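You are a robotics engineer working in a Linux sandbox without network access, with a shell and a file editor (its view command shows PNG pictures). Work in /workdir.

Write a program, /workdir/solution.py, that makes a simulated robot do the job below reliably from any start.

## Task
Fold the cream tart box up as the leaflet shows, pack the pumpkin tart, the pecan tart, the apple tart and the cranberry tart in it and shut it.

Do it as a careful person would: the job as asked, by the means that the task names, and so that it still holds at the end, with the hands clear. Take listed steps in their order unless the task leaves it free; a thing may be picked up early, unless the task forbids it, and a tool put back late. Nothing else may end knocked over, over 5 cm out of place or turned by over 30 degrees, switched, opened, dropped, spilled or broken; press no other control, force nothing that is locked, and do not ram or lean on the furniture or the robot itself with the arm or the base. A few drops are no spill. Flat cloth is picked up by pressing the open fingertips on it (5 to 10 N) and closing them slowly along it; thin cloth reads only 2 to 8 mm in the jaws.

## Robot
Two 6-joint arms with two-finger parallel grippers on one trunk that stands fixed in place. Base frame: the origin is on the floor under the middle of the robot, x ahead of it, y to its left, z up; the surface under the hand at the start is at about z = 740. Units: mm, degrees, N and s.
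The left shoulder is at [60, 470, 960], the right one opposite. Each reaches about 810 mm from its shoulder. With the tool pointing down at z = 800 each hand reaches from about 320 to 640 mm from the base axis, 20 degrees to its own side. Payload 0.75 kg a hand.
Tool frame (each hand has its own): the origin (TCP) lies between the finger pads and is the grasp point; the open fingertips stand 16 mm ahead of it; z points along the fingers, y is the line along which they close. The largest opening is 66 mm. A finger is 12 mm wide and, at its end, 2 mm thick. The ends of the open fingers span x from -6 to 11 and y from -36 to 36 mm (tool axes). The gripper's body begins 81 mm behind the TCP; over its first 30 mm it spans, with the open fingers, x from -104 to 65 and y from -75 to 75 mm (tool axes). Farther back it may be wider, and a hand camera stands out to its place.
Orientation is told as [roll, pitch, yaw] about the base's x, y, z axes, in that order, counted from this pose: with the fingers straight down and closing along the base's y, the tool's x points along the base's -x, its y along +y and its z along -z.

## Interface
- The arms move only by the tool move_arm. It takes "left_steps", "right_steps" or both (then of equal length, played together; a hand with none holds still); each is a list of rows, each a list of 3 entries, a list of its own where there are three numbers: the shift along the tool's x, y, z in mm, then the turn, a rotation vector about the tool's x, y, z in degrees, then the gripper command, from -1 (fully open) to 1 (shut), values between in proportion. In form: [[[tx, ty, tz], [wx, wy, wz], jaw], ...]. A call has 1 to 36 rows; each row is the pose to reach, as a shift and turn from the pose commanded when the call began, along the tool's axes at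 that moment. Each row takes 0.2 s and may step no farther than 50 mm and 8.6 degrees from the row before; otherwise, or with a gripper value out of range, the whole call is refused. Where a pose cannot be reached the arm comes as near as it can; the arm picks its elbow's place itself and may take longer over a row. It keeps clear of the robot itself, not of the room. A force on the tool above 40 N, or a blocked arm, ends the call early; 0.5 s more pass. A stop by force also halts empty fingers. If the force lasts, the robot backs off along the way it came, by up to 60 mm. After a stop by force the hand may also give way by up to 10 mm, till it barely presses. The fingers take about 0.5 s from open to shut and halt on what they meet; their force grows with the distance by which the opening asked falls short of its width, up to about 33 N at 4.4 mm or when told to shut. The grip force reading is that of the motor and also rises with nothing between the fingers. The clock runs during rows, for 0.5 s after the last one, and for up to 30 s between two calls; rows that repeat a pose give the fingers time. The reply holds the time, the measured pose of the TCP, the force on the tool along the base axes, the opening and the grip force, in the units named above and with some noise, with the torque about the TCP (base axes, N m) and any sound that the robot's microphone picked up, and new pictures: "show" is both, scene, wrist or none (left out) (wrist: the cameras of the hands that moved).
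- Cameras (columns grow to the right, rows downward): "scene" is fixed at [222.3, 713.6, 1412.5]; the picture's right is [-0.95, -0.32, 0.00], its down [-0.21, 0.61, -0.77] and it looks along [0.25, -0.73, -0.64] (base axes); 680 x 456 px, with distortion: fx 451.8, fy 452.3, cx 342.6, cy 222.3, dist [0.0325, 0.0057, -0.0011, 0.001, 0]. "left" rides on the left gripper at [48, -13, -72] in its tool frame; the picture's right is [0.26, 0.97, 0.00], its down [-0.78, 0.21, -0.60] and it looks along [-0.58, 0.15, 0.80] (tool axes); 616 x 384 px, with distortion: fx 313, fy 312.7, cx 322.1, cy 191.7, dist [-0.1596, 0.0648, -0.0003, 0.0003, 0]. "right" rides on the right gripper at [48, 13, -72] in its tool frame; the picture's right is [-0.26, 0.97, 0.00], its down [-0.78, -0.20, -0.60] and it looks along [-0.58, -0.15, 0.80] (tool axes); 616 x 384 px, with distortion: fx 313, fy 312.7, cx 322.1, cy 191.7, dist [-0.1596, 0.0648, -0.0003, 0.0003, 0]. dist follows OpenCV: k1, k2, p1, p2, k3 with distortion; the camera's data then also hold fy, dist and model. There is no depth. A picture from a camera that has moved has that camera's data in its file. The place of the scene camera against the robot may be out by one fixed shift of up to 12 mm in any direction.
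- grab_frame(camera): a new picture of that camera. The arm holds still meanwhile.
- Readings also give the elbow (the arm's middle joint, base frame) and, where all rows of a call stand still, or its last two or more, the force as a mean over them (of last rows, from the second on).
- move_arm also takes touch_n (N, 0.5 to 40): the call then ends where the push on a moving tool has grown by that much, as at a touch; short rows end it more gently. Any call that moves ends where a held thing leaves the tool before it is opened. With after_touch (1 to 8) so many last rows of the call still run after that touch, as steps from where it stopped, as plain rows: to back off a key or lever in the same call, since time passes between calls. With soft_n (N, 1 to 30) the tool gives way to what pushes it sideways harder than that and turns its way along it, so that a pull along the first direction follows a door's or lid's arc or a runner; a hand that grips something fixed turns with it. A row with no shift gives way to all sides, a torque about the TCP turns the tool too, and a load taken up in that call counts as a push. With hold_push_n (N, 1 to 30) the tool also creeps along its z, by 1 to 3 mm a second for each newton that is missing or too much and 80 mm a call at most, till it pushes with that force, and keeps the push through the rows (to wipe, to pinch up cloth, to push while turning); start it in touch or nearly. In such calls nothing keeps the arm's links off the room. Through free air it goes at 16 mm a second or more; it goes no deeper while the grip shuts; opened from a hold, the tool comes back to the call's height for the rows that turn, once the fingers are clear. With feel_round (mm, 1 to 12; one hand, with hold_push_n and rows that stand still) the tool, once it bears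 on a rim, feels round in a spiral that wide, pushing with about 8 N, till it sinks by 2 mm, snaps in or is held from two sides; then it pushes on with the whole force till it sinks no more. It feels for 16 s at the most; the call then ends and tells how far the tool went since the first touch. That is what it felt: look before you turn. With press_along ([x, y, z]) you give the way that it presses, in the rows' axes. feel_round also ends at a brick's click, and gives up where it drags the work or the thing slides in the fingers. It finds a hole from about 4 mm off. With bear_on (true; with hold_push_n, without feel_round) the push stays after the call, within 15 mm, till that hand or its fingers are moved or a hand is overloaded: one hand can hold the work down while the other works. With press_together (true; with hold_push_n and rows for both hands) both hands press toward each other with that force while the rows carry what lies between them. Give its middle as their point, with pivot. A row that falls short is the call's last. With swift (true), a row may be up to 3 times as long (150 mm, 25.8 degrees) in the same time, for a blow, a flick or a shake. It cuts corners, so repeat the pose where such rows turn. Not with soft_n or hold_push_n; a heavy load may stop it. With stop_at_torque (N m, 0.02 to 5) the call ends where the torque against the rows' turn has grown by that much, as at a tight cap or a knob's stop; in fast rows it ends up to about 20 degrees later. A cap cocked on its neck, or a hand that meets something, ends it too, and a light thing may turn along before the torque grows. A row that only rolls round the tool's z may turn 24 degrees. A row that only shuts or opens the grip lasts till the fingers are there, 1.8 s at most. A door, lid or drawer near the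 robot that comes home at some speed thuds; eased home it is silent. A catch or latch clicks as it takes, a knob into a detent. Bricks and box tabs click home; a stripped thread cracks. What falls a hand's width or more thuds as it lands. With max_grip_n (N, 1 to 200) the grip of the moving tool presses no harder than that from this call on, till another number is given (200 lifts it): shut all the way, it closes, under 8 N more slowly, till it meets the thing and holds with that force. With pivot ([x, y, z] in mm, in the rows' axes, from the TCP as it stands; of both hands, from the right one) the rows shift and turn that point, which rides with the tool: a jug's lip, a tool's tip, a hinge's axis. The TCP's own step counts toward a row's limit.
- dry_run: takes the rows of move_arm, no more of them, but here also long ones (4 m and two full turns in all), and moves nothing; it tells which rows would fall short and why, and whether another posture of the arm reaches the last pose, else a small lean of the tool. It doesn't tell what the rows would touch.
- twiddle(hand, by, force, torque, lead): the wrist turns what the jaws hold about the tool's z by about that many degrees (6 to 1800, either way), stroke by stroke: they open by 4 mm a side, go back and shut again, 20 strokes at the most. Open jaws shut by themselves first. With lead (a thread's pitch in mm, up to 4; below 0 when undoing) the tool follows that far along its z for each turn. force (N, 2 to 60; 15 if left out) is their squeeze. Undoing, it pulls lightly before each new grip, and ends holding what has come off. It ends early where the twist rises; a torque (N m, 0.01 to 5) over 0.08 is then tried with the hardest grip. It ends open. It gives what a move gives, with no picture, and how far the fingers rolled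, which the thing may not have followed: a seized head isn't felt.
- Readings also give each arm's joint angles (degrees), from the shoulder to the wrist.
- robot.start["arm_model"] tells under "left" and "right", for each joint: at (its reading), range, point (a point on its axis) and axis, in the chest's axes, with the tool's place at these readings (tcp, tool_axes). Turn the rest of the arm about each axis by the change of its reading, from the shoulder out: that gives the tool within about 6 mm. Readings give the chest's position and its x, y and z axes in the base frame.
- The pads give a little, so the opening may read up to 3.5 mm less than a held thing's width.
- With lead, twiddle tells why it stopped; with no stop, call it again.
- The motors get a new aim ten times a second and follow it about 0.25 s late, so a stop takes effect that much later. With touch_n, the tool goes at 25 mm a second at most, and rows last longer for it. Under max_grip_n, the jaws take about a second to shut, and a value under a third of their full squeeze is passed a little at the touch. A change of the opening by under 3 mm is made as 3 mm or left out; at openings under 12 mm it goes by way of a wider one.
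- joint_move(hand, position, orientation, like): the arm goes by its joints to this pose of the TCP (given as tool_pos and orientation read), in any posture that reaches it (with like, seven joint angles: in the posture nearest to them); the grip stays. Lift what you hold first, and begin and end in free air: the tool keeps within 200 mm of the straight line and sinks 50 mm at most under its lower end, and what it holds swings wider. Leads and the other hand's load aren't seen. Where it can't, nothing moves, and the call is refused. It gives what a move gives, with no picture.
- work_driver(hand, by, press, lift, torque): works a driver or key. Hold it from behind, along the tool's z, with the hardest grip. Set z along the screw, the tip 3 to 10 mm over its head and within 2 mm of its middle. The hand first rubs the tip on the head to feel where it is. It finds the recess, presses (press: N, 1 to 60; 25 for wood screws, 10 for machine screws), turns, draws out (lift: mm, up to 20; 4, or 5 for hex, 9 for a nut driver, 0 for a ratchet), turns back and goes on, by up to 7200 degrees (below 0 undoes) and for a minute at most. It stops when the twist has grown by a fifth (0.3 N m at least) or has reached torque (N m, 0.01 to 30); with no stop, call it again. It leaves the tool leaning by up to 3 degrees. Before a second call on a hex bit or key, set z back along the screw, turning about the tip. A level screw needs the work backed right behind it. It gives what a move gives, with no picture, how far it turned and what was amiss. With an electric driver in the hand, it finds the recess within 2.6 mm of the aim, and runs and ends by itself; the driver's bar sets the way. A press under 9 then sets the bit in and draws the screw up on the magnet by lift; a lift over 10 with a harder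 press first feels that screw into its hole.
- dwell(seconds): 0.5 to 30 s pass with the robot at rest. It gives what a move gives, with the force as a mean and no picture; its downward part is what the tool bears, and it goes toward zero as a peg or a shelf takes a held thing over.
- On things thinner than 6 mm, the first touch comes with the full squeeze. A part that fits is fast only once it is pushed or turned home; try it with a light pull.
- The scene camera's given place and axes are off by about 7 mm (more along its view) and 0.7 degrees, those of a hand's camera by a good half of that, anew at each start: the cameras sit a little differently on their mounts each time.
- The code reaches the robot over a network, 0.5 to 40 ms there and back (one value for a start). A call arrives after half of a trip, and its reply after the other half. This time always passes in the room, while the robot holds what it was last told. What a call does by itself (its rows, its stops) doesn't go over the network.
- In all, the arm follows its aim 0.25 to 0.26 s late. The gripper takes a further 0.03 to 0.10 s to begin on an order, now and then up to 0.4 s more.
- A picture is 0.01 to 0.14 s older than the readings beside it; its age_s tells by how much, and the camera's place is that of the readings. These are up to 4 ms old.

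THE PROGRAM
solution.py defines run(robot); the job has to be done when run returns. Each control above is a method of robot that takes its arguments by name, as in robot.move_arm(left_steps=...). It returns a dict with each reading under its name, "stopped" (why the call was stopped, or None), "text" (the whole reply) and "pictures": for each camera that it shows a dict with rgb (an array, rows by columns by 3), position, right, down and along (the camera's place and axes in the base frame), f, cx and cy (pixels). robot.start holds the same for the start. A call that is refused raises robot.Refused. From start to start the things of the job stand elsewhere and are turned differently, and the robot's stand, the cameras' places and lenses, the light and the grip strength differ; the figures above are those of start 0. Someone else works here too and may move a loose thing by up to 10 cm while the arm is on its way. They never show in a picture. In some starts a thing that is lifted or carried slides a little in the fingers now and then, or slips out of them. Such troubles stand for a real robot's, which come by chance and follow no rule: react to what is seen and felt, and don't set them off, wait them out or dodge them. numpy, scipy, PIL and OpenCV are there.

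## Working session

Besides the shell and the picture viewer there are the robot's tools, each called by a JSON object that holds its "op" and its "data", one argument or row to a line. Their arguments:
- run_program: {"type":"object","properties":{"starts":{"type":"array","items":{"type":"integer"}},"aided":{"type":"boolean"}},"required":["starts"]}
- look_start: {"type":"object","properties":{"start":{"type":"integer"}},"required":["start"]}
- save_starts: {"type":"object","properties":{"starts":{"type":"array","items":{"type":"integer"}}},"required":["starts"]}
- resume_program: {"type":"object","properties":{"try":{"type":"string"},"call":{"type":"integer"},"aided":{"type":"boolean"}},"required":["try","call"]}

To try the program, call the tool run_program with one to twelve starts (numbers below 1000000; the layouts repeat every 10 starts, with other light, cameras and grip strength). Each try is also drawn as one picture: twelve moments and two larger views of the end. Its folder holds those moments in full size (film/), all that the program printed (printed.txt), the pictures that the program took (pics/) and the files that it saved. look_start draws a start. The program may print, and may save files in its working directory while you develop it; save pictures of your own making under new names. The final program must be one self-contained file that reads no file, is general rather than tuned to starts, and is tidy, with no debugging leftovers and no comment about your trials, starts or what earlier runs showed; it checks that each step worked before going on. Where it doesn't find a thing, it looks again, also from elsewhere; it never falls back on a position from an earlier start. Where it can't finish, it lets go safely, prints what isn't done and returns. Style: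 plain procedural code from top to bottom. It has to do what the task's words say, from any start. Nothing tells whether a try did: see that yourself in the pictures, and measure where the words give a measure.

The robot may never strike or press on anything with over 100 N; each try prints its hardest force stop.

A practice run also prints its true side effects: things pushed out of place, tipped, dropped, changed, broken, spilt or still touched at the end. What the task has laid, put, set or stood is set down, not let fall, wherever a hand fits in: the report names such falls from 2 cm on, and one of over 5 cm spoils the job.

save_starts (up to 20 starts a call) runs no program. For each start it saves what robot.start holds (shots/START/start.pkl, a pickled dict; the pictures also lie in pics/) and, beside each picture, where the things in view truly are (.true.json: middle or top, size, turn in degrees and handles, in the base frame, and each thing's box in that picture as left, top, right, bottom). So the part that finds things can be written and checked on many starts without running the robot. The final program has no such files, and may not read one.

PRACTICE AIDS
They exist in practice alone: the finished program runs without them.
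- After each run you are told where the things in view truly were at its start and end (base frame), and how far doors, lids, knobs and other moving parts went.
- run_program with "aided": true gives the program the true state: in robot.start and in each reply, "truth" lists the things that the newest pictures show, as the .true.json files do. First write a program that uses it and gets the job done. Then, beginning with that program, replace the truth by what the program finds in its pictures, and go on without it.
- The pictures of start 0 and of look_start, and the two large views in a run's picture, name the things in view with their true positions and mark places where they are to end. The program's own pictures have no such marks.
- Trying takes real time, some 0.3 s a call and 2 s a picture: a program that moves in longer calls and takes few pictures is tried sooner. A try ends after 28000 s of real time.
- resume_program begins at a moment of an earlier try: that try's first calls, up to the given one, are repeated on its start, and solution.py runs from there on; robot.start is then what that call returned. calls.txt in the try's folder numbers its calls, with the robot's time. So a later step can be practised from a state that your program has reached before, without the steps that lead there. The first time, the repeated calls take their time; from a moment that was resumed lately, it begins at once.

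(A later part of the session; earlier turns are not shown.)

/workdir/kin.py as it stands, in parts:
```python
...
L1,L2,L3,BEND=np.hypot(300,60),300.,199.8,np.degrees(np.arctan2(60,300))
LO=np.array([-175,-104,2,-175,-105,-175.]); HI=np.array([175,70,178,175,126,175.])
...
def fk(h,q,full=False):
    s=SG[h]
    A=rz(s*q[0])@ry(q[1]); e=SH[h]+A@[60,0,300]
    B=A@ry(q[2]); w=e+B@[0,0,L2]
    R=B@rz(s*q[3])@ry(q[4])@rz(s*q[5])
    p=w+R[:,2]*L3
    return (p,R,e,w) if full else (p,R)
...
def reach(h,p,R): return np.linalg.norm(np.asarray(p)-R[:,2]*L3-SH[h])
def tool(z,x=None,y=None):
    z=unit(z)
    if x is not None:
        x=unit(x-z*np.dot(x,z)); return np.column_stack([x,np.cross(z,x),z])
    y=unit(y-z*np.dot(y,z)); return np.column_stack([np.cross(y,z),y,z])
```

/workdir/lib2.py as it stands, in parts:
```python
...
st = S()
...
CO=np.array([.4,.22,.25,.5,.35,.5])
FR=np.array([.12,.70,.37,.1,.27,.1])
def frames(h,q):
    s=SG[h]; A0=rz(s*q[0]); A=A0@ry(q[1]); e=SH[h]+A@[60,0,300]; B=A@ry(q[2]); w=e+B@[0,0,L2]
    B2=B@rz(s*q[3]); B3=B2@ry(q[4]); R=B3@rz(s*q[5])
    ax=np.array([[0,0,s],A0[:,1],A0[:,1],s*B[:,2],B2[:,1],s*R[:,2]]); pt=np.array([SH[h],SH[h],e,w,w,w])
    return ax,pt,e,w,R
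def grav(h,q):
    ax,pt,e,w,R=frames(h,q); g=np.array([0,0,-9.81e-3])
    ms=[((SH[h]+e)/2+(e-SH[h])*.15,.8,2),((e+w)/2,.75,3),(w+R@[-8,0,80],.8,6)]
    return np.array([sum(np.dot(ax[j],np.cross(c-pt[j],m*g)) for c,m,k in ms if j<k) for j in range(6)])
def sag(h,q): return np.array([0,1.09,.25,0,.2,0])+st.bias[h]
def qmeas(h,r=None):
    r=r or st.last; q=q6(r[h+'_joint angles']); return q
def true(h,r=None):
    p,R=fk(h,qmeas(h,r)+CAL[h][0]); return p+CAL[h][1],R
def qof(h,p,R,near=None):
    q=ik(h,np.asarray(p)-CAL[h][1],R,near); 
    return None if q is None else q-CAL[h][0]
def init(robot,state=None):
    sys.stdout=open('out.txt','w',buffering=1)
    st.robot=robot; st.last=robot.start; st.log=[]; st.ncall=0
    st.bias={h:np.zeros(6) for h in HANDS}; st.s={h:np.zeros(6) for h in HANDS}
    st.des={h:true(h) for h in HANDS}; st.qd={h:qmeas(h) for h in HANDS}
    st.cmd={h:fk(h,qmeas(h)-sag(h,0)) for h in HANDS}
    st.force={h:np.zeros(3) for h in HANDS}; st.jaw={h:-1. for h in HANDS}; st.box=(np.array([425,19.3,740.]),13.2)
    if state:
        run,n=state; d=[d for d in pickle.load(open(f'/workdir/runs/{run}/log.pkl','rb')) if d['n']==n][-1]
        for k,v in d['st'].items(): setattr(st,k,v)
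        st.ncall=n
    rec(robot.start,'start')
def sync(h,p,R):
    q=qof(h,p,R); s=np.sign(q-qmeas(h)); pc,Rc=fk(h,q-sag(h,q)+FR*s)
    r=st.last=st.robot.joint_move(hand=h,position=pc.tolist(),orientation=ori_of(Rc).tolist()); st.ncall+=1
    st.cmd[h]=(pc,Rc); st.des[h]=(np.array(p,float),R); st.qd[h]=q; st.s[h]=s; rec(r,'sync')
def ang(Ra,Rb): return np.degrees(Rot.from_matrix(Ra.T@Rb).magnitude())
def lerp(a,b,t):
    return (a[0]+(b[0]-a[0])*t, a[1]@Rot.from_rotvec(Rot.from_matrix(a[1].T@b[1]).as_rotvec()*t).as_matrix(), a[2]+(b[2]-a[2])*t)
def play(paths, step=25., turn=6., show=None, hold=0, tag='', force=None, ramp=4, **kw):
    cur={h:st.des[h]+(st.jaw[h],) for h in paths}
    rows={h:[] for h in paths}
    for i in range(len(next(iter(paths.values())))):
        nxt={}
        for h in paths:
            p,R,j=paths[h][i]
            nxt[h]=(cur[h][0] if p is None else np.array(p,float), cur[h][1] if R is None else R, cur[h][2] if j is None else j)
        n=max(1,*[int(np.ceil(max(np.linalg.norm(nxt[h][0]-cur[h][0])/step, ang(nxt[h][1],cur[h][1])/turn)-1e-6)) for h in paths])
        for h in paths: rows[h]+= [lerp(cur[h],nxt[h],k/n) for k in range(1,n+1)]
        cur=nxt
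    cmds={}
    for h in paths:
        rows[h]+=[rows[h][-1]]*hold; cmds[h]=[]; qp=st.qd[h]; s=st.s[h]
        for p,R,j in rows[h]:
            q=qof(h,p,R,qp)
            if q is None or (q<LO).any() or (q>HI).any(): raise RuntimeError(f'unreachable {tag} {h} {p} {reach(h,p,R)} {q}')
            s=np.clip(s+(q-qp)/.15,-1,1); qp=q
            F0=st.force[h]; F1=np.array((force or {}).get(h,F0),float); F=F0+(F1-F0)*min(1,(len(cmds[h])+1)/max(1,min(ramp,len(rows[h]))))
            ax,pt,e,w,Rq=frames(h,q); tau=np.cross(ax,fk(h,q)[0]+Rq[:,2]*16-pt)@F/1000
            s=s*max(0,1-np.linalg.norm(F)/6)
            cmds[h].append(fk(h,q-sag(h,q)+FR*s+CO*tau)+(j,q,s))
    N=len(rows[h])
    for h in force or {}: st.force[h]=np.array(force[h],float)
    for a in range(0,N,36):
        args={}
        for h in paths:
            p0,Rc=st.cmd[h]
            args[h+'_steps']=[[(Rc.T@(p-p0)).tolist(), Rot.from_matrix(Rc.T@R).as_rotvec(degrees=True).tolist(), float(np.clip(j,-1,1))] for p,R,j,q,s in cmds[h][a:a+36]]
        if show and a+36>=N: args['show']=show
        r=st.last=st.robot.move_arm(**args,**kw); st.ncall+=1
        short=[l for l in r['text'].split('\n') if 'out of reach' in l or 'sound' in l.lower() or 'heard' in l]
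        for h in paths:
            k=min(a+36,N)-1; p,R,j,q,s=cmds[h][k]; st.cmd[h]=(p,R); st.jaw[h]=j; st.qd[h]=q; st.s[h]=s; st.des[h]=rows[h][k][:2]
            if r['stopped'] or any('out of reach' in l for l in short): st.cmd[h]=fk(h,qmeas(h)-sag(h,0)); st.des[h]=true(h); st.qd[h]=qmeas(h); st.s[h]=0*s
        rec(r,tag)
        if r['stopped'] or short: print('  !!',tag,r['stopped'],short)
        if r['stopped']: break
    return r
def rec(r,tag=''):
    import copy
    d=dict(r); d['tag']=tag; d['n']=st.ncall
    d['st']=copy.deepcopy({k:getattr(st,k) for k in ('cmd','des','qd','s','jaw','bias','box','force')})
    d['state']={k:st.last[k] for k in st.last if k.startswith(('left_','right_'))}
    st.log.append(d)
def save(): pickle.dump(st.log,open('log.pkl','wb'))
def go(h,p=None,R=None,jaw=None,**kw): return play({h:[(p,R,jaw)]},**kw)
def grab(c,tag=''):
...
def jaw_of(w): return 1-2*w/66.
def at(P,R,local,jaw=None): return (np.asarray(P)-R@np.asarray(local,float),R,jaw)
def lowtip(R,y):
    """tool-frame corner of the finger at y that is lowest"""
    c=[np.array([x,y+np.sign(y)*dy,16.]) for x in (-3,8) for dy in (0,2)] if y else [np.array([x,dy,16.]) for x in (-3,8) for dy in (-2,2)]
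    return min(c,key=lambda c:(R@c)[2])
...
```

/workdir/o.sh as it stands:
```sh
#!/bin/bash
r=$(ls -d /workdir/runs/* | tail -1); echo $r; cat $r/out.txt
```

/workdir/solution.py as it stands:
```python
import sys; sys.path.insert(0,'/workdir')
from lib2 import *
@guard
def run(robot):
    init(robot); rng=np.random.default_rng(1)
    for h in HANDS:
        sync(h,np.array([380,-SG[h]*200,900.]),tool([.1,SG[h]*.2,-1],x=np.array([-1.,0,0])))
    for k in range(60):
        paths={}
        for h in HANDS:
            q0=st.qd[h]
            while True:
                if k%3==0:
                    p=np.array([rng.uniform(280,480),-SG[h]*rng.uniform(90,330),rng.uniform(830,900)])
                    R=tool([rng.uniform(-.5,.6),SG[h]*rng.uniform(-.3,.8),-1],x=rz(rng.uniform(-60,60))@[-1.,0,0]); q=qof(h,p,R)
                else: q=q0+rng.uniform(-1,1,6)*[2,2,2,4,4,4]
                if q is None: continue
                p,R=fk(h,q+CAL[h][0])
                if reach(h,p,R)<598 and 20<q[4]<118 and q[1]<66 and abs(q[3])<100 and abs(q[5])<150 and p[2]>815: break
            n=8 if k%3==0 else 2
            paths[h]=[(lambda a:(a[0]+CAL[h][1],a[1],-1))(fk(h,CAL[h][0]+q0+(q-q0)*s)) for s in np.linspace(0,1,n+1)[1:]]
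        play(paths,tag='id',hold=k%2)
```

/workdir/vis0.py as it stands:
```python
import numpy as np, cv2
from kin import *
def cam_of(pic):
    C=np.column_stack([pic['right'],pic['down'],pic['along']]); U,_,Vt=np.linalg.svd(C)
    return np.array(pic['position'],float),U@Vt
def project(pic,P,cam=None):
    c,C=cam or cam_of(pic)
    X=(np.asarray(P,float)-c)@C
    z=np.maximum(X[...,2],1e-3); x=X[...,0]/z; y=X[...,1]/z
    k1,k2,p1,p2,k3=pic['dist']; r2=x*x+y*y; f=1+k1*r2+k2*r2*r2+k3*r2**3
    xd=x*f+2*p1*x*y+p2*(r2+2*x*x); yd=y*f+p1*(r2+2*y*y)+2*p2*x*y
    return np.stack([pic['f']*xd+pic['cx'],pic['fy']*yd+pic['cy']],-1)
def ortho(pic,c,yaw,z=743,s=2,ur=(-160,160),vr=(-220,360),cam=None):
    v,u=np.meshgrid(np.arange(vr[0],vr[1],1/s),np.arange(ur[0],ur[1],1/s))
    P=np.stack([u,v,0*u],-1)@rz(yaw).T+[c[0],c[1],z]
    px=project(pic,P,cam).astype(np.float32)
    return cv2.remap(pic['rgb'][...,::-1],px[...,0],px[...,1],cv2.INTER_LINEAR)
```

```bash
cd /workdir; python3 - <<'E'
s=open('lib2.py').read()
a=s.index('def sag(h,q)'); b=s.index('def qmeas')
s=s[:a]+'''def droop(h,q):
    G=grav(h,q)
    return np.array([0,.137,.11,1.,.4,0])*G+[0,.18,0,0,0,0], np.array([.12,.17,0,.15,.25,.2])+np.array([0,.092,.13,0,0,0])*np.abs(G)
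def sag(h,q): return droop(h,q)[0]
'''+s[b:]
s=s.replace("sag(h,0))","sag(h,qmeas(h)))").replace("fk(h,q-sag(h,q)+FR*s)","fk(h,q-sag(h,q)+droop(h,q)[1]*s)")
a=s.index('def lerp'); b=s.index('def rec(')
s=s[:a]+'''def lerp(a,b,t):
    return (a[0]+(b[0]-a[0])*t, a[1]@Rot.from_rotvec(Rot.from_matrix(a[1].T@b[1]).as_rotvec()*t).as_matrix(), a[2]+(b[2]-a[2])*t, a[3]+(b[3]-a[3])*t)
def torque(h,q,F):
    ax,pt,e,w,R=frames(h,q); return np.cross(ax,w+R[:,2]*(L3+16)-pt)@F/1000
def play(paths, step=25., turn=6., show=None, hold=0, tag='', fstep=4., **kw):
    cur={h:st.des[h]+(st.jaw[h],st.force[h]) for h in paths}
    rows={h:[] for h in paths}
    for i in range(max(len(p) for p in paths.values())):
        nxt={}
        for h in paths:
            w=(tuple(paths[h][i]) if i<len(paths[h]) else ())+(None,)*4
            nxt[h]=tuple(c if v is None else np.array(v,float) for v,c in zip(w,cur[h]))
        n=max(1,*[int(np.ceil(max(np.linalg.norm(nxt[h][0]-cur[h][0])/step, ang(nxt[h][1],cur[h][1])/turn,np.linalg.norm(nxt[h][3]-cur[h][3])/fstep)-1e-6)) for h in paths])
        for h in paths: rows[h]+= [lerp(cur[h],nxt[h],k/n) for k in range(1,n+1)]
        cur=nxt
    cmds={}
    for h in paths:
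        rows[h]+=[rows[h][-1]]*hold; cmds[h]=[]; qp=st.qd[h]; s=st.s[h]; vp=qp+CO*torque(h,qp,st.force[h])
        for p,R,j,F in rows[h]:
            q=qof(h,p,R,qp)
            if q is None or (q<LO).any() or (q>HI).any(): raise RuntimeError(f'unreachable {tag} {h} {p} {reach(h,p,R)} {q}')
            if np.abs(q-qp).max()>25: print('  fast joint',tag,h,q,qp)
            v=q+CO*torque(h,q,F); s=np.clip(s+(v-vp)/.12,-1,1); qp=q; vp=v; sg,fr=droop(h,q)
            cmds[h].append(fk(h,v-sg+fr*s)+(float(j),q,s))
    N=len(rows[h])
    for a in range(0,N,36):
        args={}
        for h in paths:
            p0,Rc=st.cmd[h]
            args[h+'_steps']=[[(Rc.T@(p-p0)).tolist(), Rot.from_matrix(Rc.T@R).as_rotvec(degrees=True).tolist(), float(np.clip(j,-1,1))] for p,R,j,q,s in cmds[h][a:a+36]]
        if show and a+36>=N: args['show']=show
        r=st.last=st.robot.move_arm(**args,**kw); st.ncall+=1
        short=[l for l in r['text'].split('\\n') if 'out of reach' in l or 'sound' in l.lower() or 'heard' in l]
        for h in paths:
            k=min(a+36,N)-1; p,R,j,q,s=cmds[h][k]; st.cmd[h]=(p,R); st.jaw[h]=j; st.qd[h]=q; st.s[h]=s; st.des[h]=rows[h][k][:2]; st.force[h]=rows[h][k][3]
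            if r['stopped'] or any('out of reach' in l for l in short): st.cmd[h]=fk(h,qmeas(h)-sag(h,qmeas(h))); st.des[h]=true(h); st.qd[h]=qmeas(h); st.s[h]=0*s; st.force[h]=np.zeros(3)
        rec(r,tag)
        if r['stopped'] or short: print('  !!',tag,r['stopped'],short)
        if r['stopped']: break
    return r
'''+s[b:]
s=s.replace("def go(h,p=None,R=None,jaw=None,**kw): return play({h:[(p,R,jaw)]},**kw)","def go(h,p=None,R=None,jaw=None,F=None,**kw): return play({h:[(p,R,jaw,F)]},**kw)")
s=s.replace("def at(P,R,local,jaw=None): return (np.asarray(P)-R@np.asarray(local,float),R,jaw)","def at(P,R,local,jaw=None,F=None): return (np.asarray(P)-R@np.asarray(local,float),R,jaw,F)")
open('lib3.py','w').write(s)
E
ls runs; ls runs/011*; cat runs/011*/solution.py 2>/dev/null | head -50; cat runs/011*/out.txt | head -40
```

```text
002_start6
003_start0
004_start0
005_start0
006_start0
007_start0
008_start0
010_start0
011_start0
012_start0
012_start6
calls.txt
film
film.png
log.pkl
out.txt
pics
printed.txt
solution.py
import sys; sys.path.insert(0,'/workdir')
from lib2 import *
@guard
def run(robot):
    init(robot)
    Rr=tool(D(.3,.55,-.8),x=D(0,-1,0)); hr=lowtip(Rr,0)
    sync('left',*at(B(0,130,120),tool(D(0,-.6,-.8),x=D(0,1,0)),[0,0,16])[:2])
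    sync('right',*at(B(-10,-50,80),Rr,hr)[:2])
    play({'right':[at(B(-10,-50,15),Rr,hr,1)]},hold=2); rep('right',hr,'above')
    play({'right':[at(B(-10,-50,2.5),Rr,hr,1)]},step=4,hold=1); rep('right',hr,'touch')
    play({'right':[at(B(-10,-50,2.5),Rr,hr,1)]},hold=5,force={'right':[0,0,-14]}); rep('right',hr,'hold')
    z=D(-np.sin(np.radians(18)),-.66,-.68)
    R=tool(z,y=D(-1,0,0)); c=lowtip(R,-33); c[1]=-33; V=60
    play({'left':[at(B(142,V,40),R,c,-1)]}); rep('left',c)
    play({'left':[at(B(140,V,8),R,c,-1)]},step=8); rep('left',c)
    play({'left':[at(B(139,V,0),R,c,-1)]},step=3,hold=2); rep('left',c,'down')
    for u in (134,131,128):
        play({'left':[at(B(u,V,0),R,c)]},step=2,hold=2); rep('left',c,'in')
    for a in (5,10,20,30,45,60,75,90):
        r=46.5 if a<20 else 42
        play({'left':[at(B(81.5+r*np.cos(np.radians(a)),V,r*np.sin(np.radians(a))),R,c)]},step=3,hold=2,show='both' if a in(10,90) else None); rep('left',c,f'arc {a}')
    for top in (90,110,130,150):
        path=[at(B(81.5+42*np.cos(np.radians(a)),V,42*np.sin(np.radians(a))+(3 if a>90 else 0)),R,c) for a in range(40,top+1,10)]
        play({'left':path},step=8,hold=2); rep('left',c,f'over {top}')
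        play({'left':path[::-1]},step=8,hold=2); rep('left',c,f'back')
        st.last=robot.dwell(seconds=5); st.ncall+=1; rep('left',c,'dwell')
    play({'left':[at(B(130,V,90),R,c)]},show='both'); rep('left',c,'end'); rep('right',hr)
3 above r tip [ -9.5 -50.4  14.1] err [ 0.5 -0.4 -0.9] F [-2.2 -1.   1.7] o 0.0  box [425.0, 19.0, 741.0] y13 t0
4 touch r tip [ -8.9 -50.3   3.4] err [ 1.1 -0.3  0.9] F [-3.6 -3.1  3.6] o 0.0  box [425.0, 20.0, 742.0] y13 t0
5 hold r tip [ -8.8 -49.9   3.4] err [1.2 0.1 0.9] F [ 3.1  2.7 11.6] o 0.0  box [425.0, 20.0, 741.0] y13 t0
6  l tip [142.8  61.2  38.6] err [ 0.8  1.2 -1.4] F [-3.7  4.   2.3] o 66.0  box [425.0, 20.0, 741.0] y13 t0
7  l tip [142.6  62.    5.7] err [ 2.6  2.  -2.3] F [-3.7  3.6  1.7] o 66.0  box [425.0, 20.0, 741.0] y13 t0
8 down l tip [141.8  61.5  -2.1] err [ 2.8  1.5 -2.1] F [-2.9  2.7  2.4] o 66.0  box [425.0, 20.0, 741.0] y13 t0
9 in l tip [139.4  62.6  -2.7] err [ 5.4  2.6 -2.7] F [ 6.8 -5.  -0.9] o 66.0  box [425.0, 20.0, 741.0] y13 t0
10 in l tip [138.2  63.   -1.5] err [ 7.2  3.  -1.5] F [ 6.2 -3.2 -1.6] o 66.0  box [425.0, 20.0, 741.0] y13 t0
11 in l tip [134.1  63.9  -2.4] err [ 6.1  3.9 -2.4] F [ 6.  -3.7 -1. ] o 66.0  box [425.0, 19.0, 741.0] y13 t0
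12 arc 5 l tip [130.7  64.   -1.6] err [ 2.9  4.  -5.7] F [ 7.6 -4.4 -3.8] o 66.0 RS=1 box [425.0, 19.0, 741.0] y13 t0
13 arc 10 l tip [129.4  65.2  -0.2] err [ 2.1  5.2 -8.2] F [ 3.7 -3.  -3.5] o 66.0 RS=2 box [424.0, 20.0, 741.0] y14 t0
14 arc 20 l tip [120.6  62.5   8.3] err [-0.4  2.5 -6. ] F [ 5.8 -3.4 -3.9] o 66.0 RS=1 box [424.0, 20.0, 741.0] y14 t0
15 arc 30 l tip [117.3  61.4  14.8] err [-0.5  1.4 -6.2] F [ 5.  -4.2 -3.1] o 66.0 RS=1 box [424.0, 20.0, 741.0] y14 t0
16 arc 45 l tip [111.1  62.7  23.4] err [-0.1  2.7 -6.2] F [ 5.2 -3.7 -2.8] o 66.0 RS=1 box [424.0, 20.0, 741.0] y14 t0
17 arc 60 l tip [102.3  61.8  30.6] err [-0.2  1.8 -5.8] F [ 4.8 -2.9 -3.2] o 66.0 RS=1 box [424.0, 20.0, 741.0] y14 t0
18 arc 75 l tip [91.9 61.6 34.3] err [-0.5  1.6 -6.2] F [ 5.4 -3.5 -3.3] o 66.0 RS=1 box [424.0, 20.0, 741.0] y14 t0
19 arc 90 l tip [81.6 61.3 37. ] err [ 0.1  1.3 -5. ] F [ 4.1 -3.6 -2.3] o 66.0 RS=1 box [424.0, 20.0, 741.0] y14 t0
20 over 90 l tip [81.2 60.4 37.9] err [-0.3  0.4 -4.1] F [ 4.7 -3.4 -3.1] o 66.0 RS=1 box [424.0, 20.0, 741.0] y14 t0
21 back l tip [113.   60.7  25.2] err [-0.7  0.7 -1.8] F [-5.1  2.5  1.6] o 66.0 RS=1 box [424.0, 20.0, 741.0] y14 t0
22 dwell l tip [114.5  60.9  25.3] err [ 0.8  0.9 -1.7] F [-3.   2.2  0.6] o 66.0 RS=1 box [424.0, 20.0, 741.0] y14 t0
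23 over 110 l tip [67.8 61.2 36.4] err [ 0.7  1.2 -6. ] F [ 4.2 -2.5 -3.2] o 66.0 RS=1 box [424.0, 20.0, 741.0] y14 t0
24 back l tip [113.5  60.7  25.5] err [-0.2  0.7 -1.5] F [-4.3  2.   1.8] o 66.0 RS=1 box [424.0, 20.0, 741.0] y14 t0
25 dwell l tip [114.5  60.9  25.6] err [ 0.9  0.9 -1.4] F [-3.3  2.7  1. ] o 66.0 RS=1 box [424.0, 20.0, 741.0] y14 t0
26 over 130 l tip [54.  61.6 30.8] err [-0.5  1.6 -4.3] F [ 3.3 -3.3 -3.2] o 66.0 RS=1 box [424.0, 20.0, 741.0] y14 t0
27 back l tip [114.6  60.4  26. ] err [ 0.9  0.4 -1. ] F [-3.8  3.4  1.8] o 66.0 RS=1 box [424.0, 20.0, 741.0] y14 t0
28 dwell l tip [115.   60.3  26.3] err [ 1.3  0.3 -0.7] F [-4.1  1.9  0.1] o 66.0 RS=1 box [424.0, 19.0, 741.0] y14 t0
29 over 150 l tip [46.9 60.3 23.1] err [ 1.8  0.3 -0.9] F [0.6 0.1 0.8] o 66.0 RS=1 box [424.0, 19.0, 741.0] y14 t0
30 back l tip [114.1  60.   25.7] err [ 0.4 -0.  -1.3] F [-5.3  3.7  1.8] o 66.0 RS=1 box [424.0, 19.0, 741.0] y14 t0
31 dwell l tip [114.2  59.7  26.3] err [ 0.5 -0.3 -0.7] F [-3.   1.7  1. ] o 66.0 RS=1 box [424.0, 19.0, 741.0] y14 t0
32 end l tip [129.   60.6  84.5] err [-1.   0.6 -5.5] F [ 0.1 -0.3 -1.6] o 66.0 RS=1 box [424.0, 19.0, 741.0] y14 t0
32  r tip [ -9.7 -49.6   2.8] err [0.3 0.4 0.3] F [-0.1  0.2 14.3] o 0.0 RS=1 box [424.0, 19.0, 741.0] y14 t0
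```

```bash
cd /workdir; cat > solution.py <<'E'
import sys; sys.path.insert(0,'/workdir')
from lib3 import *
@guard
def run(robot):
    init(robot)
    Rr=tool(D(.3,.55,-.8),x=D(0,-1,0)); hr=lowtip(Rr,0)
    sync('left',*at(B(0,130,120),tool(D(0,-.6,-.8),x=D(0,1,0)),[0,0,16])[:2])
    sync('right',*at(B(-10,-50,80),Rr,hr)[:2])
    play({'right':[at(B(20,-40,15),Rr,hr,1)]},hold=2); rep('right',hr,'above')
    play({'right':[at(B(20,-40,3),Rr,hr,1),at(B(20,-40,3),Rr,hr,1,[0,0,-14])]},step=4,hold=1); rep('right',hr,'hold')
    z=D(-np.sin(np.radians(18)),-.66,-.68)
    R=tool(z,y=D(-1,0,0)); c=lowtip(R,-33); c[1]=-33; V=40
    for F in (5,9,13):
        play({'left':[at(B(140,V,30),R,c,-1,[0,0,0])]}); rep('left',c)
        play({'left':[at(B(138,V,8),R,c,-1)]},step=8); rep('left',c)
        play({'left':[at(B(137,V,-1),R,c,-1)]},step=3,hold=2); rep('left',c,'down')
        play({'left':[at(B(132,V,-1),R,c)]},step=2,hold=2); rep('left',c,'in')
        play({'left':[at(B(132,V,-1),R,c,-1,D(-F,0,0))]},fstep=2,hold=2); rep('left',c,'push')
        for a in (3,6,10,15,20,30):
            r=50.7
            play({'left':[at(B(81.5+r*np.cos(np.radians(a)),V,r*np.sin(np.radians(a))-1),R,c,-1,D(-F*np.cos(np.radians(a)),0,-F*np.sin(np.radians(a))*.5))]},step=1.5,hold=2,show='both' if a in(20,) else None); rep('left',c,f'arc {a}')
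        a=[x['now'] for x in st.last['truth'] if x['name'].endswith('right side')][0]
        if a>15: break
    rep('right',hr)
E
```

```text
(no output)
```

{"op": "run_program", "data": {
  "starts": [0],
  "aided": true
}}

```text
start 0: the program ran to its end; ended at 65 s after 37 calls; force stops 0; side effects: tart box is still touched; picture: runs/013_start0/film.png
truly, at the start (base frame, mm): cream tart box middle [425.0, 19.0, 741.0], turned 13.0 degrees; pumpkin tart middle [360.0, -273.0, 762.0], turned -77.0 degrees; cream tart box inside top [424.0, 21.0, 743.0], turned 13.0 degrees; pecan tart middle [379.0, -356.0, 762.0], turned -37.0 degrees; apple tart middle [454.0, -252.0, 762.0], turned 3.0 degrees; cranberry tart middle [472.0, -335.0, 762.0], turned 43.0 degrees; cream tart box left side middle [321.0, -5.0, 741.0], turned to 0.0 degrees (shut 90.0, open 0.0); cream tart box left front ear middle [345.0, -110.0, 741.0], turned to -0.0 degrees (shut 90.0, open 0.0); cream tart box left back ear middle [296.0, 99.0, 741.0], turned to 0.0 degrees (shut 90.0, open 0.0); cream tart box front wall middle [449.0, -85.0, 741.0], turned to -0.0 degrees (shut 90.0, open 0.0); cream tart box back wall middle [400.0, 124.0, 741.0], turned to -0.0 degrees (shut 90.0, open 0.0); cream tart box wall top middle [456.0, -113.0, 741.0], turned to -0.0 degrees (shut 90.0, open 0.0); cream tart box inner wall middle [463.0, -141.0, 741.0], turned to -0.0 degrees (shut 90.0, open 0.0); cream tart box left lid wing middle [282.0, 204.0, 741.0], turned to 0.0 degrees (shut 90.0, open 0.0); serving board middle [416.0, -304.0, 746.0], turned -77.0 degrees; cream tart box right side middle [529.0, 44.0, 741.0], turned to -0.0 degrees (shut 90.0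, open 0.0)
truly, at the end (base frame, mm): cream tart box middle [423.0, 19.0, 741.0], turned 14.0 degrees; pumpkin tart middle [360.0, -273.0, 762.0], turned -77.0 degrees; cream tart box inside top [422.0, 21.0, 743.0], turned 14.0 degrees; pecan tart middle [379.0, -356.0, 762.0], turned -37.0 degrees; apple tart middle [454.0, -252.0, 762.0], turned 3.0 degrees; cream tart box right side middle [527.0, 45.0, 741.0], turned to 0.0 degrees (shut 90.0, open 0.0); cream tart box front wall middle [449.0, -85.0, 742.0], turned to 0.0 degrees (shut 90.0, open 0.0); cream tart box right back ear middle [500.0, 149.0, 742.0], turned to 0.0 degrees (shut 90.0, open 0.0); cream tart box wall top middle [457.0, -113.0, 742.0], turned to -0.0 degrees (shut 90.0, open 0.0); cream tart box back wall middle [396.0, 123.0, 741.0], turned to 0.0 degrees (shut 90.0, open 0.0); cream tart box right front ear middle [553.0, -59.0, 742.0], turned to 0.0 degrees (shut 90.0, open 0.0); cream tart box inner wall middle [464.0, -141.0, 742.0], turned to -0.0 degrees (shut 90.0, open 0.0); cream tart box left side middle [319.0, -7.0, 742.0], turned to 0.0 degrees (shut 90.0, open 0.0); cream tart box left front ear middle [346.0, -112.0, 742.0], turned to 0.0 degrees (shut 90.0, open 0.0); cream tart box right lid wing middle [464.0, 249.0, 741.0], turned to 0.0 degrees (shut 90.0, open 0.0); cream tart box lid middle [371.0, 222.0, 741.0], turned to -0.0 degrees (shut 90.0, open 0.0)
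truly, parts that move: cream tart box left side turns from 90 (shut) to 0 (open) degrees: 0 at the start, 0 to 0 on the way, 0 at the end; cream tart box left front ear turns from 90 (shut) to 0 (open) degrees: -0 at the start, -0 to -0 on the way, 0 at the end; cream tart box left back ear turns from 90 (shut) to 0 (open) degrees: 0 at the start, 0 to 0 on the way, 0 at the end; cream tart box front wall turns from 90 (shut) to 0 (open) degrees: -0 at the start, -0 to -0 on the way, 0 at the end; cream tart box back wall turns from 90 (shut) to 0 (open) degrees: -0 at the start, -0 to -0 on the way, 0 at the end; cream tart box wall top turns from 90 (shut) to 0 (open) degrees: -0 at the start, -0 to -0 on the way, -0 at the end; cream tart box inner wall turns from 90 (shut) to 0 (open) degrees: -0 at the start, -0 to -0 on the way, -0 at the end; cream tart box left lid wing turns from 90 (shut) to 0 (open) degrees: 0 at the start, 0 to 0 on the way, 0 at the end
```

```bash
cd /workdir; ./o.sh
```

```text
/workdir/runs/013_start0
3 above r tip [ 19.  -39.5  13.7] err [-1.   0.5 -1.3] F [-2.9 -1.4  2.4] o 0.0  box [425.0, 19.0, 741.0] y13 t0
4 hold r tip [ 20.1 -39.8   2.8] err [ 0.1  0.2 -0.2] F [ 1.8  1.4 20.3] o 0.0  box [425.0, 19.0, 741.0] y13 t0
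5  l tip [139.3  39.9  29.9] err [-0.7 -0.1 -0.1] F [-4.   3.2  1.7] o 66.0  box [425.0, 19.0, 741.0] y13 t0
6  l tip [138.6  40.    8.3] err [0.6 0.  0.3] F [-4.3  3.6  2. ] o 66.0  box [425.0, 19.0, 741.0] y13 t0
7 down l tip [139.5  39.6   0.4] err [ 2.5 -0.4  1.4] F [-1.4  2.2  1.4] o 66.0  box [425.0, 19.0, 741.0] y13 t0
8 in l tip [132.8  39.4  -1.3] err [ 0.8 -0.6 -0.3] F [ 5.4 -4.4 -3.6] o 66.0  box [425.0, 19.0, 741.0] y13 t0
9 push l tip [130.9  40.7  -1.4] err [-1.1  0.7 -0.4] F [-0.1  2.4  1.3] o 66.0  box [425.0, 19.0, 741.0] y13 t0
10 arc 3 l tip [130.7  41.   -0.1] err [-1.5  1.  -1.8] F [ 9.1 -4.6 -4. ] o 66.0 RS=1 box [425.0, 19.0, 741.0] y13 t0
11 arc 6 l tip [130.1  41.2   1.3] err [-1.8  1.2 -3. ] F [ 4.8 -1.9 -4.5] o 66.0 RS=3 box [425.0, 19.0, 741.0] y13 t0
12 arc 10 l tip [129.8  41.7   2.9] err [-1.7  1.7 -4.9] F [ 8.3 -4.1 -5.3] o 66.0 RS=6 box [425.0, 19.0, 741.0] y13 t0
13 arc 15 l tip [117.4  34.9   6.8] err [-13.1  -5.1  -5.3] F [ 4.8 -4.7 -3.6] o 66.0  box [424.0, 19.0, 741.0] y13 t0
14 arc 20 l tip [116.6  35.1  12.7] err [-12.6  -4.9  -3.6] F [ 5.4 -4.  -4. ] o 66.0  box [424.0, 19.0, 741.0] y13 t0
15 arc 30 l tip [114.8  36.4  19.2] err [-10.6  -3.6  -5.2] F [ 4.8 -4.2 -2.7] o 66.0  box [424.0, 19.0, 741.0] y13 t0
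16  l tip [139.7  41.2  29.1] err [-0.3  1.2 -0.9] F [-4.7  3.8  2.2] o 66.0  box [424.0, 19.0, 741.0] y13 t0
17  l tip [140.5  39.3  10.2] err [ 2.5 -0.7  2.2] F [-2.   2.5  1.4] o 66.0  box [424.0, 19.0, 741.0] y13 t0
18 down l tip [139.2  39.3   0. ] err [ 2.2 -0.7  1. ] F [ 0.2 -0.   1.3] o 66.0  box [424.0, 19.0, 741.0] y13 t0
19 in l tip [132.4  40.3  -1.5] err [ 0.4  0.3 -0.5] F [ 6.1 -4.4 -4. ] o 66.0  box [424.0, 19.0, 741.0] y13 t0
20 push l tip [130.3  41.   -1.4] err [-1.7  1.  -0.4] F [ 5.9 -0.4  3.5] o 66.0  box [424.0, 19.0, 741.0] y13 t0
21 arc 3 l tip [129.6  42.6  -1.4] err [-2.5  2.6 -3. ] F [ 8.2 -3.3 -3. ] o 66.0 RS=1 box [424.0, 19.0, 741.0] y14 t0
22 arc 6 l tip [129.8  43.   -0.3] err [-2.1  3.  -4.6] F [ 9.8 -4.3 -3.8] o 66.0 RS=3 box [424.0, 19.0, 741.0] y14 t0
23 arc 10 l tip [129.1  43.5   2.2] err [-2.3  3.5 -5.6] F [11.2 -5.4 -4.4] o 66.0 RS=5 box [424.0, 19.0, 741.0] y14 t0
24 arc 15 l tip [128.6  44.    4.6] err [-1.8  4.  -7.6] F [10.7 -5.6 -4.8] o 66.0 RS=7 box [424.0, 19.0, 741.0] y14 t0
25 arc 20 l tip [126.8  44.4   7.8] err [-2.3  4.4 -8.5] F [10.5 -3.2 -5.3] o 66.0 RS=10 box [423.0, 19.0, 741.0] y14 t0
26 arc 30 l tip [105.9  32.3  15.5] err [-19.5  -7.7  -8.8] F [ 5.5 -5.1 -3.7] o 66.0  box [423.0, 19.0, 741.0] y14 t0
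27  l tip [139.6  40.4  29.1] err [-0.4  0.4 -0.9] F [-4.5  4.4  1.8] o 66.0  box [423.0, 19.0, 741.0] y14 t0
28  l tip [139.7  40.1   9.3] err [1.7 0.1 1.3] F [-2.3  2.   1.7] o 66.0  box [423.0, 19.0, 741.0] y14 t0
29 down l tip [138.5  40.1  -0.5] err [1.5 0.1 0.5] F [-3.4  3.2  1.4] o 66.0  box [423.0, 19.0, 741.0] y14 t0
30 in l tip [132.9  40.2  -0.9] err [0.9 0.2 0.1] F [ 5.2 -3.8 -3.1] o 66.0  box [423.0, 19.0, 741.0] y14 t0
31 push l tip [127.8  41.2  -2.6] err [-4.2  1.2 -1.6] F [2.9 1.7 6.9] o 66.0  box [423.0, 19.0, 741.0] y14 t0
32 arc 3 l tip [128.   41.8  -1.8] err [-4.1  1.8 -3.5] F [ 9.8 -3.  -2.2] o 66.0  box [423.0, 19.0, 741.0] y14 t0
33 arc 6 l tip [128.1  42.2  -0.2] err [-3.9  2.2 -4.5] F [10.1 -2.6 -3.6] o 66.0  box [423.0, 19.0, 741.0] y14 t0
34 arc 10 l tip [100.9  26.    1. ] err [-30.5 -14.   -6.8] F [ 5.5 -5.2 -1.5] o 66.0  box [423.0, 19.0, 741.0] y14 t0
35 arc 15 l tip [99.3 27.7  0.7] err [-31.2 -12.3 -11.4] F [ 5.2 -4.3 -3.8] o 66.0  box [423.0, 19.0, 741.0] y14 t0
36 arc 20 l tip [98.5 28.9  4.9] err [-30.7 -11.1 -11.5] F [ 4.9 -5.5 -3.6] o 66.0  box [423.0, 19.0, 741.0] y14 t0
37 arc 30 l tip [97.8 30.7 11.2] err [-27.6  -9.3 -13.2] F [ 5.1 -4.6 -3.3] o 66.0  box [423.0, 19.0, 741.0] y14 t0
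37  r tip [ 19.2 -39.4   3. ] err [-0.8  0.6  0. ] F [ 0.5  0.4 19.9] o 0.0  box [423.0, 19.0, 741.0] y14 t0
```

```bash
cd /workdir; cat >> lib3.py <<'E'
def hinge(n):
    a=[x['now'] for x in st.last['truth'] if x['name']=='cream tart box '+n]
    return a[0] if a else None
def dwell(t):
    st.last=st.robot.dwell(seconds=t); st.ncall+=1; rec(st.last,'dwell')
def cs(a): return np.cos(np.radians(a)),np.sin(np.radians(a))
E
cat > solution.py <<'E'
import sys; sys.path.insert(0,'/workdir')
from lib3 import *
@guard
def run(robot):
    init(robot)
    Rr=tool(D(.3,.55,-.8),x=D(0,-1,0)); hr=lowtip(Rr,0)
    sync('left',*at(B(0,130,120),tool(D(0,-.6,-.8),x=D(0,1,0)),[0,0,16])[:2])
    sync('right',*at(B(-10,-50,80),Rr,hr)[:2])
    play({'right':[at(B(20,-40,15),Rr,hr,1)]},hold=2); rep('right',hr,'above')
    play({'right':[at(B(20,-40,3),Rr,hr,1),at(B(20,-40,3),Rr,hr,1,[0,0,-10])]},step=4,hold=1); rep('right',hr,'hold')
    z=D(-np.sin(np.radians(18)),-.66,-.68)
    R=tool(z,y=D(-1,0,0)); c=lowtip(R,-33); c[1]=-33; V=40
    for F,top,step in ((6,20,8),(6,30,8),(8,40,8),(8,50,12)):
        play({'left':[at(B(140,V,30),R,c,-1,[0,0,0])]}); rep('left',c)
        play({'left':[at(B(138,V,8),R,c,-1)]},step=8)
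        play({'left':[at(B(137,V,-1),R,c,-1)]},step=3,hold=2); rep('left',c,'down')
        play({'left':[at(B(132,V,-1),R,c),at(B(132,V,-1),R,c,-1,D(-F,0,0))]},step=2,fstep=2,hold=1); rep('left',c,'push')
        path=[at(B(81.5+50.7*cs(a)[0],V,50.7*cs(a)[1]-1),R,c,-1,D(-F*cs(a)[0],0,-F*cs(a)[1]*.5)) for a in range(10,top+1,10)]
        play({'left':path},step=step+1); rep('left',c,f'arc {top}')
        play({'left':[at(B(81.5+66*cs(top)[0],V,66*cs(top)[1]),R,c,-1,[0,0,0])]},hold=2); rep('left',c,'off')
        if hinge('right side')>8: break
    for top in (60,90,110,130,150):
        play({'left':[at(B(145,V,40),R,c,-1),at(B(142,V,2),R,c)]},step=10,hold=1); rep('left',c,'down')
        a0=hinge('right side')
        if a0<8: break
        path=[at(B(81.5+42*cs(a)[0],V,42*cs(a)[1]+(3 if a>90 else 0)),R,c) for a in range(3,top+4,10)]
        play({'left':path},step=8,hold=2,show='both' if top==90 else None); rep('left',c,f'over {top}')
        play({'left':path[::-1]},step=8,hold=2); rep('left',c,f'back')
        dwell(5); rep('left',c,'dwell')
        play({'left':[at(B(145,V,5),R,c)]})
    rep('right',hr)
E
```

```text
(no output)
```

{"op": "run_program", "data": {
  "starts": [0],
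  "aided": true
}}

```text
start 0: the program ran to its end; ended at 50 s after 29 calls; force stops 0; side effects: tart box is still touched; picture: runs/014_start0/film.png
truly, at the start (base frame, mm): cream tart box middle [425.0, 19.0, 741.0], turned 13.0 degrees; pumpkin tart middle [360.0, -273.0, 762.0], turned -77.0 degrees; cream tart box inside top [424.0, 21.0, 743.0], turned 13.0 degrees; pecan tart middle [379.0, -356.0, 762.0], turned -37.0 degrees; apple tart middle [454.0, -252.0, 762.0], turned 3.0 degrees; cranberry tart middle [472.0, -335.0, 762.0], turned 43.0 degrees; cream tart box left side middle [321.0, -5.0, 741.0], turned to 0.0 degrees (shut 90.0, open 0.0); cream tart box left front ear middle [345.0, -110.0, 741.0], turned to -0.0 degrees (shut 90.0, open 0.0); cream tart box left back ear middle [296.0, 99.0, 741.0], turned to 0.0 degrees (shut 90.0, open 0.0); cream tart box front wall middle [449.0, -85.0, 741.0], turned to -0.0 degrees (shut 90.0, open 0.0); cream tart box back wall middle [400.0, 124.0, 741.0], turned to -0.0 degrees (shut 90.0, open 0.0); cream tart box wall top middle [456.0, -113.0, 741.0], turned to -0.0 degrees (shut 90.0, open 0.0); cream tart box inner wall middle [463.0, -141.0, 741.0], turned to -0.0 degrees (shut 90.0, open 0.0); cream tart box left lid wing middle [282.0, 204.0, 741.0], turned to 0.0 degrees (shut 90.0, open 0.0); serving board middle [416.0, -304.0, 746.0], turned -77.0 degrees; cream tart box right side middle [529.0, 44.0, 741.0], turned to -0.0 degrees (shut 90.0, open 0.0)
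truly, at the end (base frame, mm): cream tart box middle [424.0, 20.0, 741.0], turned 14.0 degrees; pumpkin tart middle [360.0, -273.0, 762.0], turned -77.0 degrees; cream tart box inside top [424.0, 21.0, 743.0], turned 14.0 degrees; pecan tart middle [379.0, -356.0, 762.0], turned -37.0 degrees; apple tart middle [454.0, -252.0, 762.0], turned 3.0 degrees; cranberry tart middle [472.0, -335.0, 762.0], turned 43.0 degrees; cream tart box right side middle [528.0, 46.0, 742.0], turned to 0.3 degrees (shut 90.0, open 0.0); cream tart box right back ear middle [502.0, 149.0, 742.0], turned to -0.0 degrees (shut 90.0, open 0.0); cream tart box front wall middle [450.0, -84.0, 742.0], turned to 0.0 degrees (shut 90.0, open 0.0); cream tart box wall top middle [457.0, -112.0, 742.0], turned to -0.0 degrees (shut 90.0, open 0.0); cream tart box right front ear middle [554.0, -59.0, 742.0], turned to -0.0 degrees (shut 90.0, open 0.0); cream tart box inner wall middle [464.0, -140.0, 742.0], turned to -0.0 degrees (shut 90.0, open 0.0); cream tart box left side middle [320.0, -6.0, 742.0], turned to 0.0 degrees (shut 90.0, open 0.0); cream tart box back wall middle [398.0, 124.0, 741.0], turned to 0.0 degrees (shut 90.0, open 0.0); cream tart box left front ear middle [346.0, -110.0, 742.0], turned to 0.0 degrees (shut 90.0, open 0.0); cream tart box right lid wing middle [466.0, 249.0, 742.0], turned to 0.0 degrees (shut 90.0, open 0.0)
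truly, parts that move: cream tart box left side turns from 90 (shut) to 0 (open) degrees: 0 at the start, 0 to 0 on the way, 0 at the end; cream tart box left front ear turns from 90 (shut) to 0 (open) degrees: -0 at the start, -0 to -0 on the way, 0 at the end; cream tart box left back ear turns from 90 (shut) to 0 (open) degrees: 0 at the start, 0 to 0 on the way, 0 at the end; cream tart box front wall turns from 90 (shut) to 0 (open) degrees: -0 at the start, -0 to -0 on the way, 0 at the end; cream tart box back wall turns from 90 (shut) to 0 (open) degrees: -0 at the start, -0 to -0 on the way, 0 at the end; cream tart box wall top turns from 90 (shut) to 0 (open) degrees: -0 at the start, -0 to -0 on the way, -0 at the end; cream tart box inner wall turns from 90 (shut) to 0 (open) degrees: -0 at the start, -0 to -0 on the way, -0 at the end; cream tart box left lid wing turns from 90 (shut) to 0 (open) degrees: 0 at the start, 0 to 0 on the way, 0 at the end
```

```bash
cd /workdir; ./o.sh
```

```text
/workdir/runs/014_start0
3 above r tip [ 20.7 -39.7  14.5] err [ 0.7  0.3 -0.5] F [-2.7 -1.1  1.6] o 0.0  box [425.0, 19.0, 741.0] y13 t0
4 hold r tip [ 20.3 -40.1   3.4] err [ 0.3 -0.1  0.4] F [-0.4 -0.  15.6] o 0.0  box [425.0, 20.0, 741.0] y13 t0
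5  l tip [140.3  39.7  30.1] err [ 0.3 -0.3  0.1] F [-5.   3.7  0.7] o 66.0  box [425.0, 20.0, 741.0] y13 t0
7 down l tip [138.7  40.   -0.7] err [1.7 0.  0.3] F [-2.6  2.   1.7] o 66.0  box [425.0, 20.0, 741.0] y13 t0
8 push l tip [131.   40.5  -1.9] err [-1.   0.5 -0.9] F [ 4.7 -1.1  0.7] o 66.0  box [425.0, 20.0, 741.0] y13 t0
9 arc 20 l tip [113.7  34.7   9.7] err [-15.4  -5.3  -6.6] F [ 6.  -4.4 -3.2] o 66.0 RS=1 box [425.0, 20.0, 741.0] y13 t0
10 off l tip [144.6  39.6  21.8] err [ 1.1 -0.4 -0.8] F [-5.6  4.1  1.4] o 66.0 RS=1 box [425.0, 20.0, 741.0] y13 t0
11  l tip [139.4  38.8  29.5] err [-0.6 -1.2 -0.5] F [ 6.8 -4.  -2.3] o 66.0 RS=1 box [425.0, 20.0, 741.0] y13 t0
13 down l tip [136.6  40.1  -1.8] err [-0.4  0.1 -0.8] F [-4.   3.1  2.4] o 65.8 RS=1 box [425.0, 20.0, 741.0] y13 t0
14 push l tip [130.5  41.   -1.9] err [-1.5  1.  -0.9] F [1.6 1.8 3.4] o 66.0  box [425.0, 20.0, 741.0] y13 t0
15 arc 30 l tip [110.6  34.4  17.1] err [-14.9  -5.6  -7.2] F [ 6.5 -4.  -3.2] o 66.0  box [424.0, 20.0, 741.0] y14 t0
16 off l tip [138.   41.5  31. ] err [-0.6  1.5 -2. ] F [-4.2  2.4  1.2] o 66.0  box [424.0, 20.0, 741.0] y14 t0
17  l tip [139.2  40.6  28.6] err [-0.8  0.6 -1.4] F [-5.4  4.   1.7] o 66.0  box [424.0, 20.0, 741.0] y14 t0
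19 down l tip [137.5  40.3  -1.1] err [ 0.5  0.3 -0.1] F [-4.2  3.6  1.9] o 66.0  box [424.0, 20.0, 741.0] y14 t0
20 push l tip [129.4  39.8  -1.5] err [-2.6 -0.2 -0.5] F [1.2 1.7 5.5] o 66.0  box [424.0, 20.0, 741.0] y14 t0
21 arc 40 l tip [103.9  35.1  23.7] err [-16.4  -4.9  -7.9] F [ 5.4 -5.4 -3. ] o 66.0  box [424.0, 20.0, 741.0] y14 t0
22 off l tip [133.1  41.3  43.5] err [1.1 1.3 1.1] F [-3.3  1.9 -0.8] o 66.0  box [424.0, 20.0, 741.0] y14 t0
23  l tip [139.3  39.7  29.2] err [-0.7 -0.3 -0.8] F [-5.1  4.8  1.3] o 66.0  box [424.0, 20.0, 741.0] y14 t0
25 down l tip [138.1  40.2  -1. ] err [ 1.1  0.2 -0. ] F [-3.8  4.3  1.5] o 66.0  box [424.0, 20.0, 741.0] y14 t0
26 push l tip [129.4  39.9  -2. ] err [-2.6 -0.1 -1. ] F [ 5.3 -1.2  4.1] o 66.0  box [424.0, 20.0, 741.0] y14 t0
27 arc 50 l tip [101.1  36.8  29. ] err [-13.   -3.2  -8.9] F [ 5.9 -5.4 -2.9] o 66.0  box [424.0, 20.0, 741.0] y14 t0
28 off l tip [124.9  39.8  52.1] err [ 1.  -0.2  1.5] F [ 1.   0.3 -2.2] o 66.0  box [424.0, 20.0, 741.0] y14 t0
29 down l tip [141.7  39.7   1.3] err [-0.3 -0.3 -0.7] F [-3.8  3.5  2.4] o 66.0  box [424.0, 20.0, 741.0] y14 t0
29  r tip [ 19.6 -39.5   3.2] err [-0.4  0.5  0.2] F [-0.4 -0.4 16.3] o 0.0  box [424.0, 20.0, 741.0] y14 t0
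```

```bash
cd /workdir; cat > solution.py <<'E'
import sys; sys.path.insert(0,'/workdir')
from lib3 import *
@guard
def run(robot):
    init(robot)
    Rr=tool(D(.3,.55,-.8),x=D(0,-1,0)); hr=lowtip(Rr,0)
    sync('left',*at(B(0,130,120),tool(D(0,-.6,-.8),x=D(0,1,0)),[0,0,16])[:2])
    sync('right',*at(B(-10,-50,80),Rr,hr)[:2])
    play({'right':[at(B(20,-40,15),Rr,hr,1)]},hold=2)
    play({'right':[at(B(20,-40,3),Rr,hr,1),at(B(20,-40,3),Rr,hr,1,[0,0,-10])]},step=4,hold=1); rep('right',hr,'hold')
    for th,al,F in ((0,40,6),(-8,40,6),(4,20,6),(30,50,6)):
        print('theta',th,al,F)
        z=D(-np.sin(np.radians(th)),-cs(th)[0]*cs(al)[1],-cs(th)[0]*cs(al)[0])
        R=tool(z,y=D(-1,0,0)); c=lowtip(R,-33); c[1]=-33; V=65
        try:
            play({'left':[at(B(140,V,30),R,c,-1,[0,0,0])]})
        except RuntimeError as e: print(e); continue
        play({'left':[at(B(138,V,8),R,c,-1)]},step=8)
        play({'left':[at(B(137,V,-1),R,c,-1)]},step=3,hold=2); rep('left',c,'down')
        play({'left':[at(B(132,V,-1),R,c),at(B(132,V,-1),R,c,-1,D(-F,0,0))]},step=2,fstep=2,hold=1); rep('left',c,'push')
        a0=0
        for a in (4,8,12,16,20,25,30,35,40,50):
            play({'left':[at(B(81.5+50.7*cs(a)[0],V,50.7*cs(a)[1]-1),R,c,-1,D(-F*cs(a)[0],0,0))]},step=2); rep('left',c,f'arc {a}'); print(hinge('right side'))
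            if hinge('right side')<a0-1: break
            a0=hinge('right side')
        play({'left':[at(B(81.5+66*cs(a)[0],V,66*cs(a)[1]),R,c,-1,[0,0,0])]},hold=2); rep('left',c,'off')
        if hinge('right side')>8: break
E
```

```text
(no output)
```

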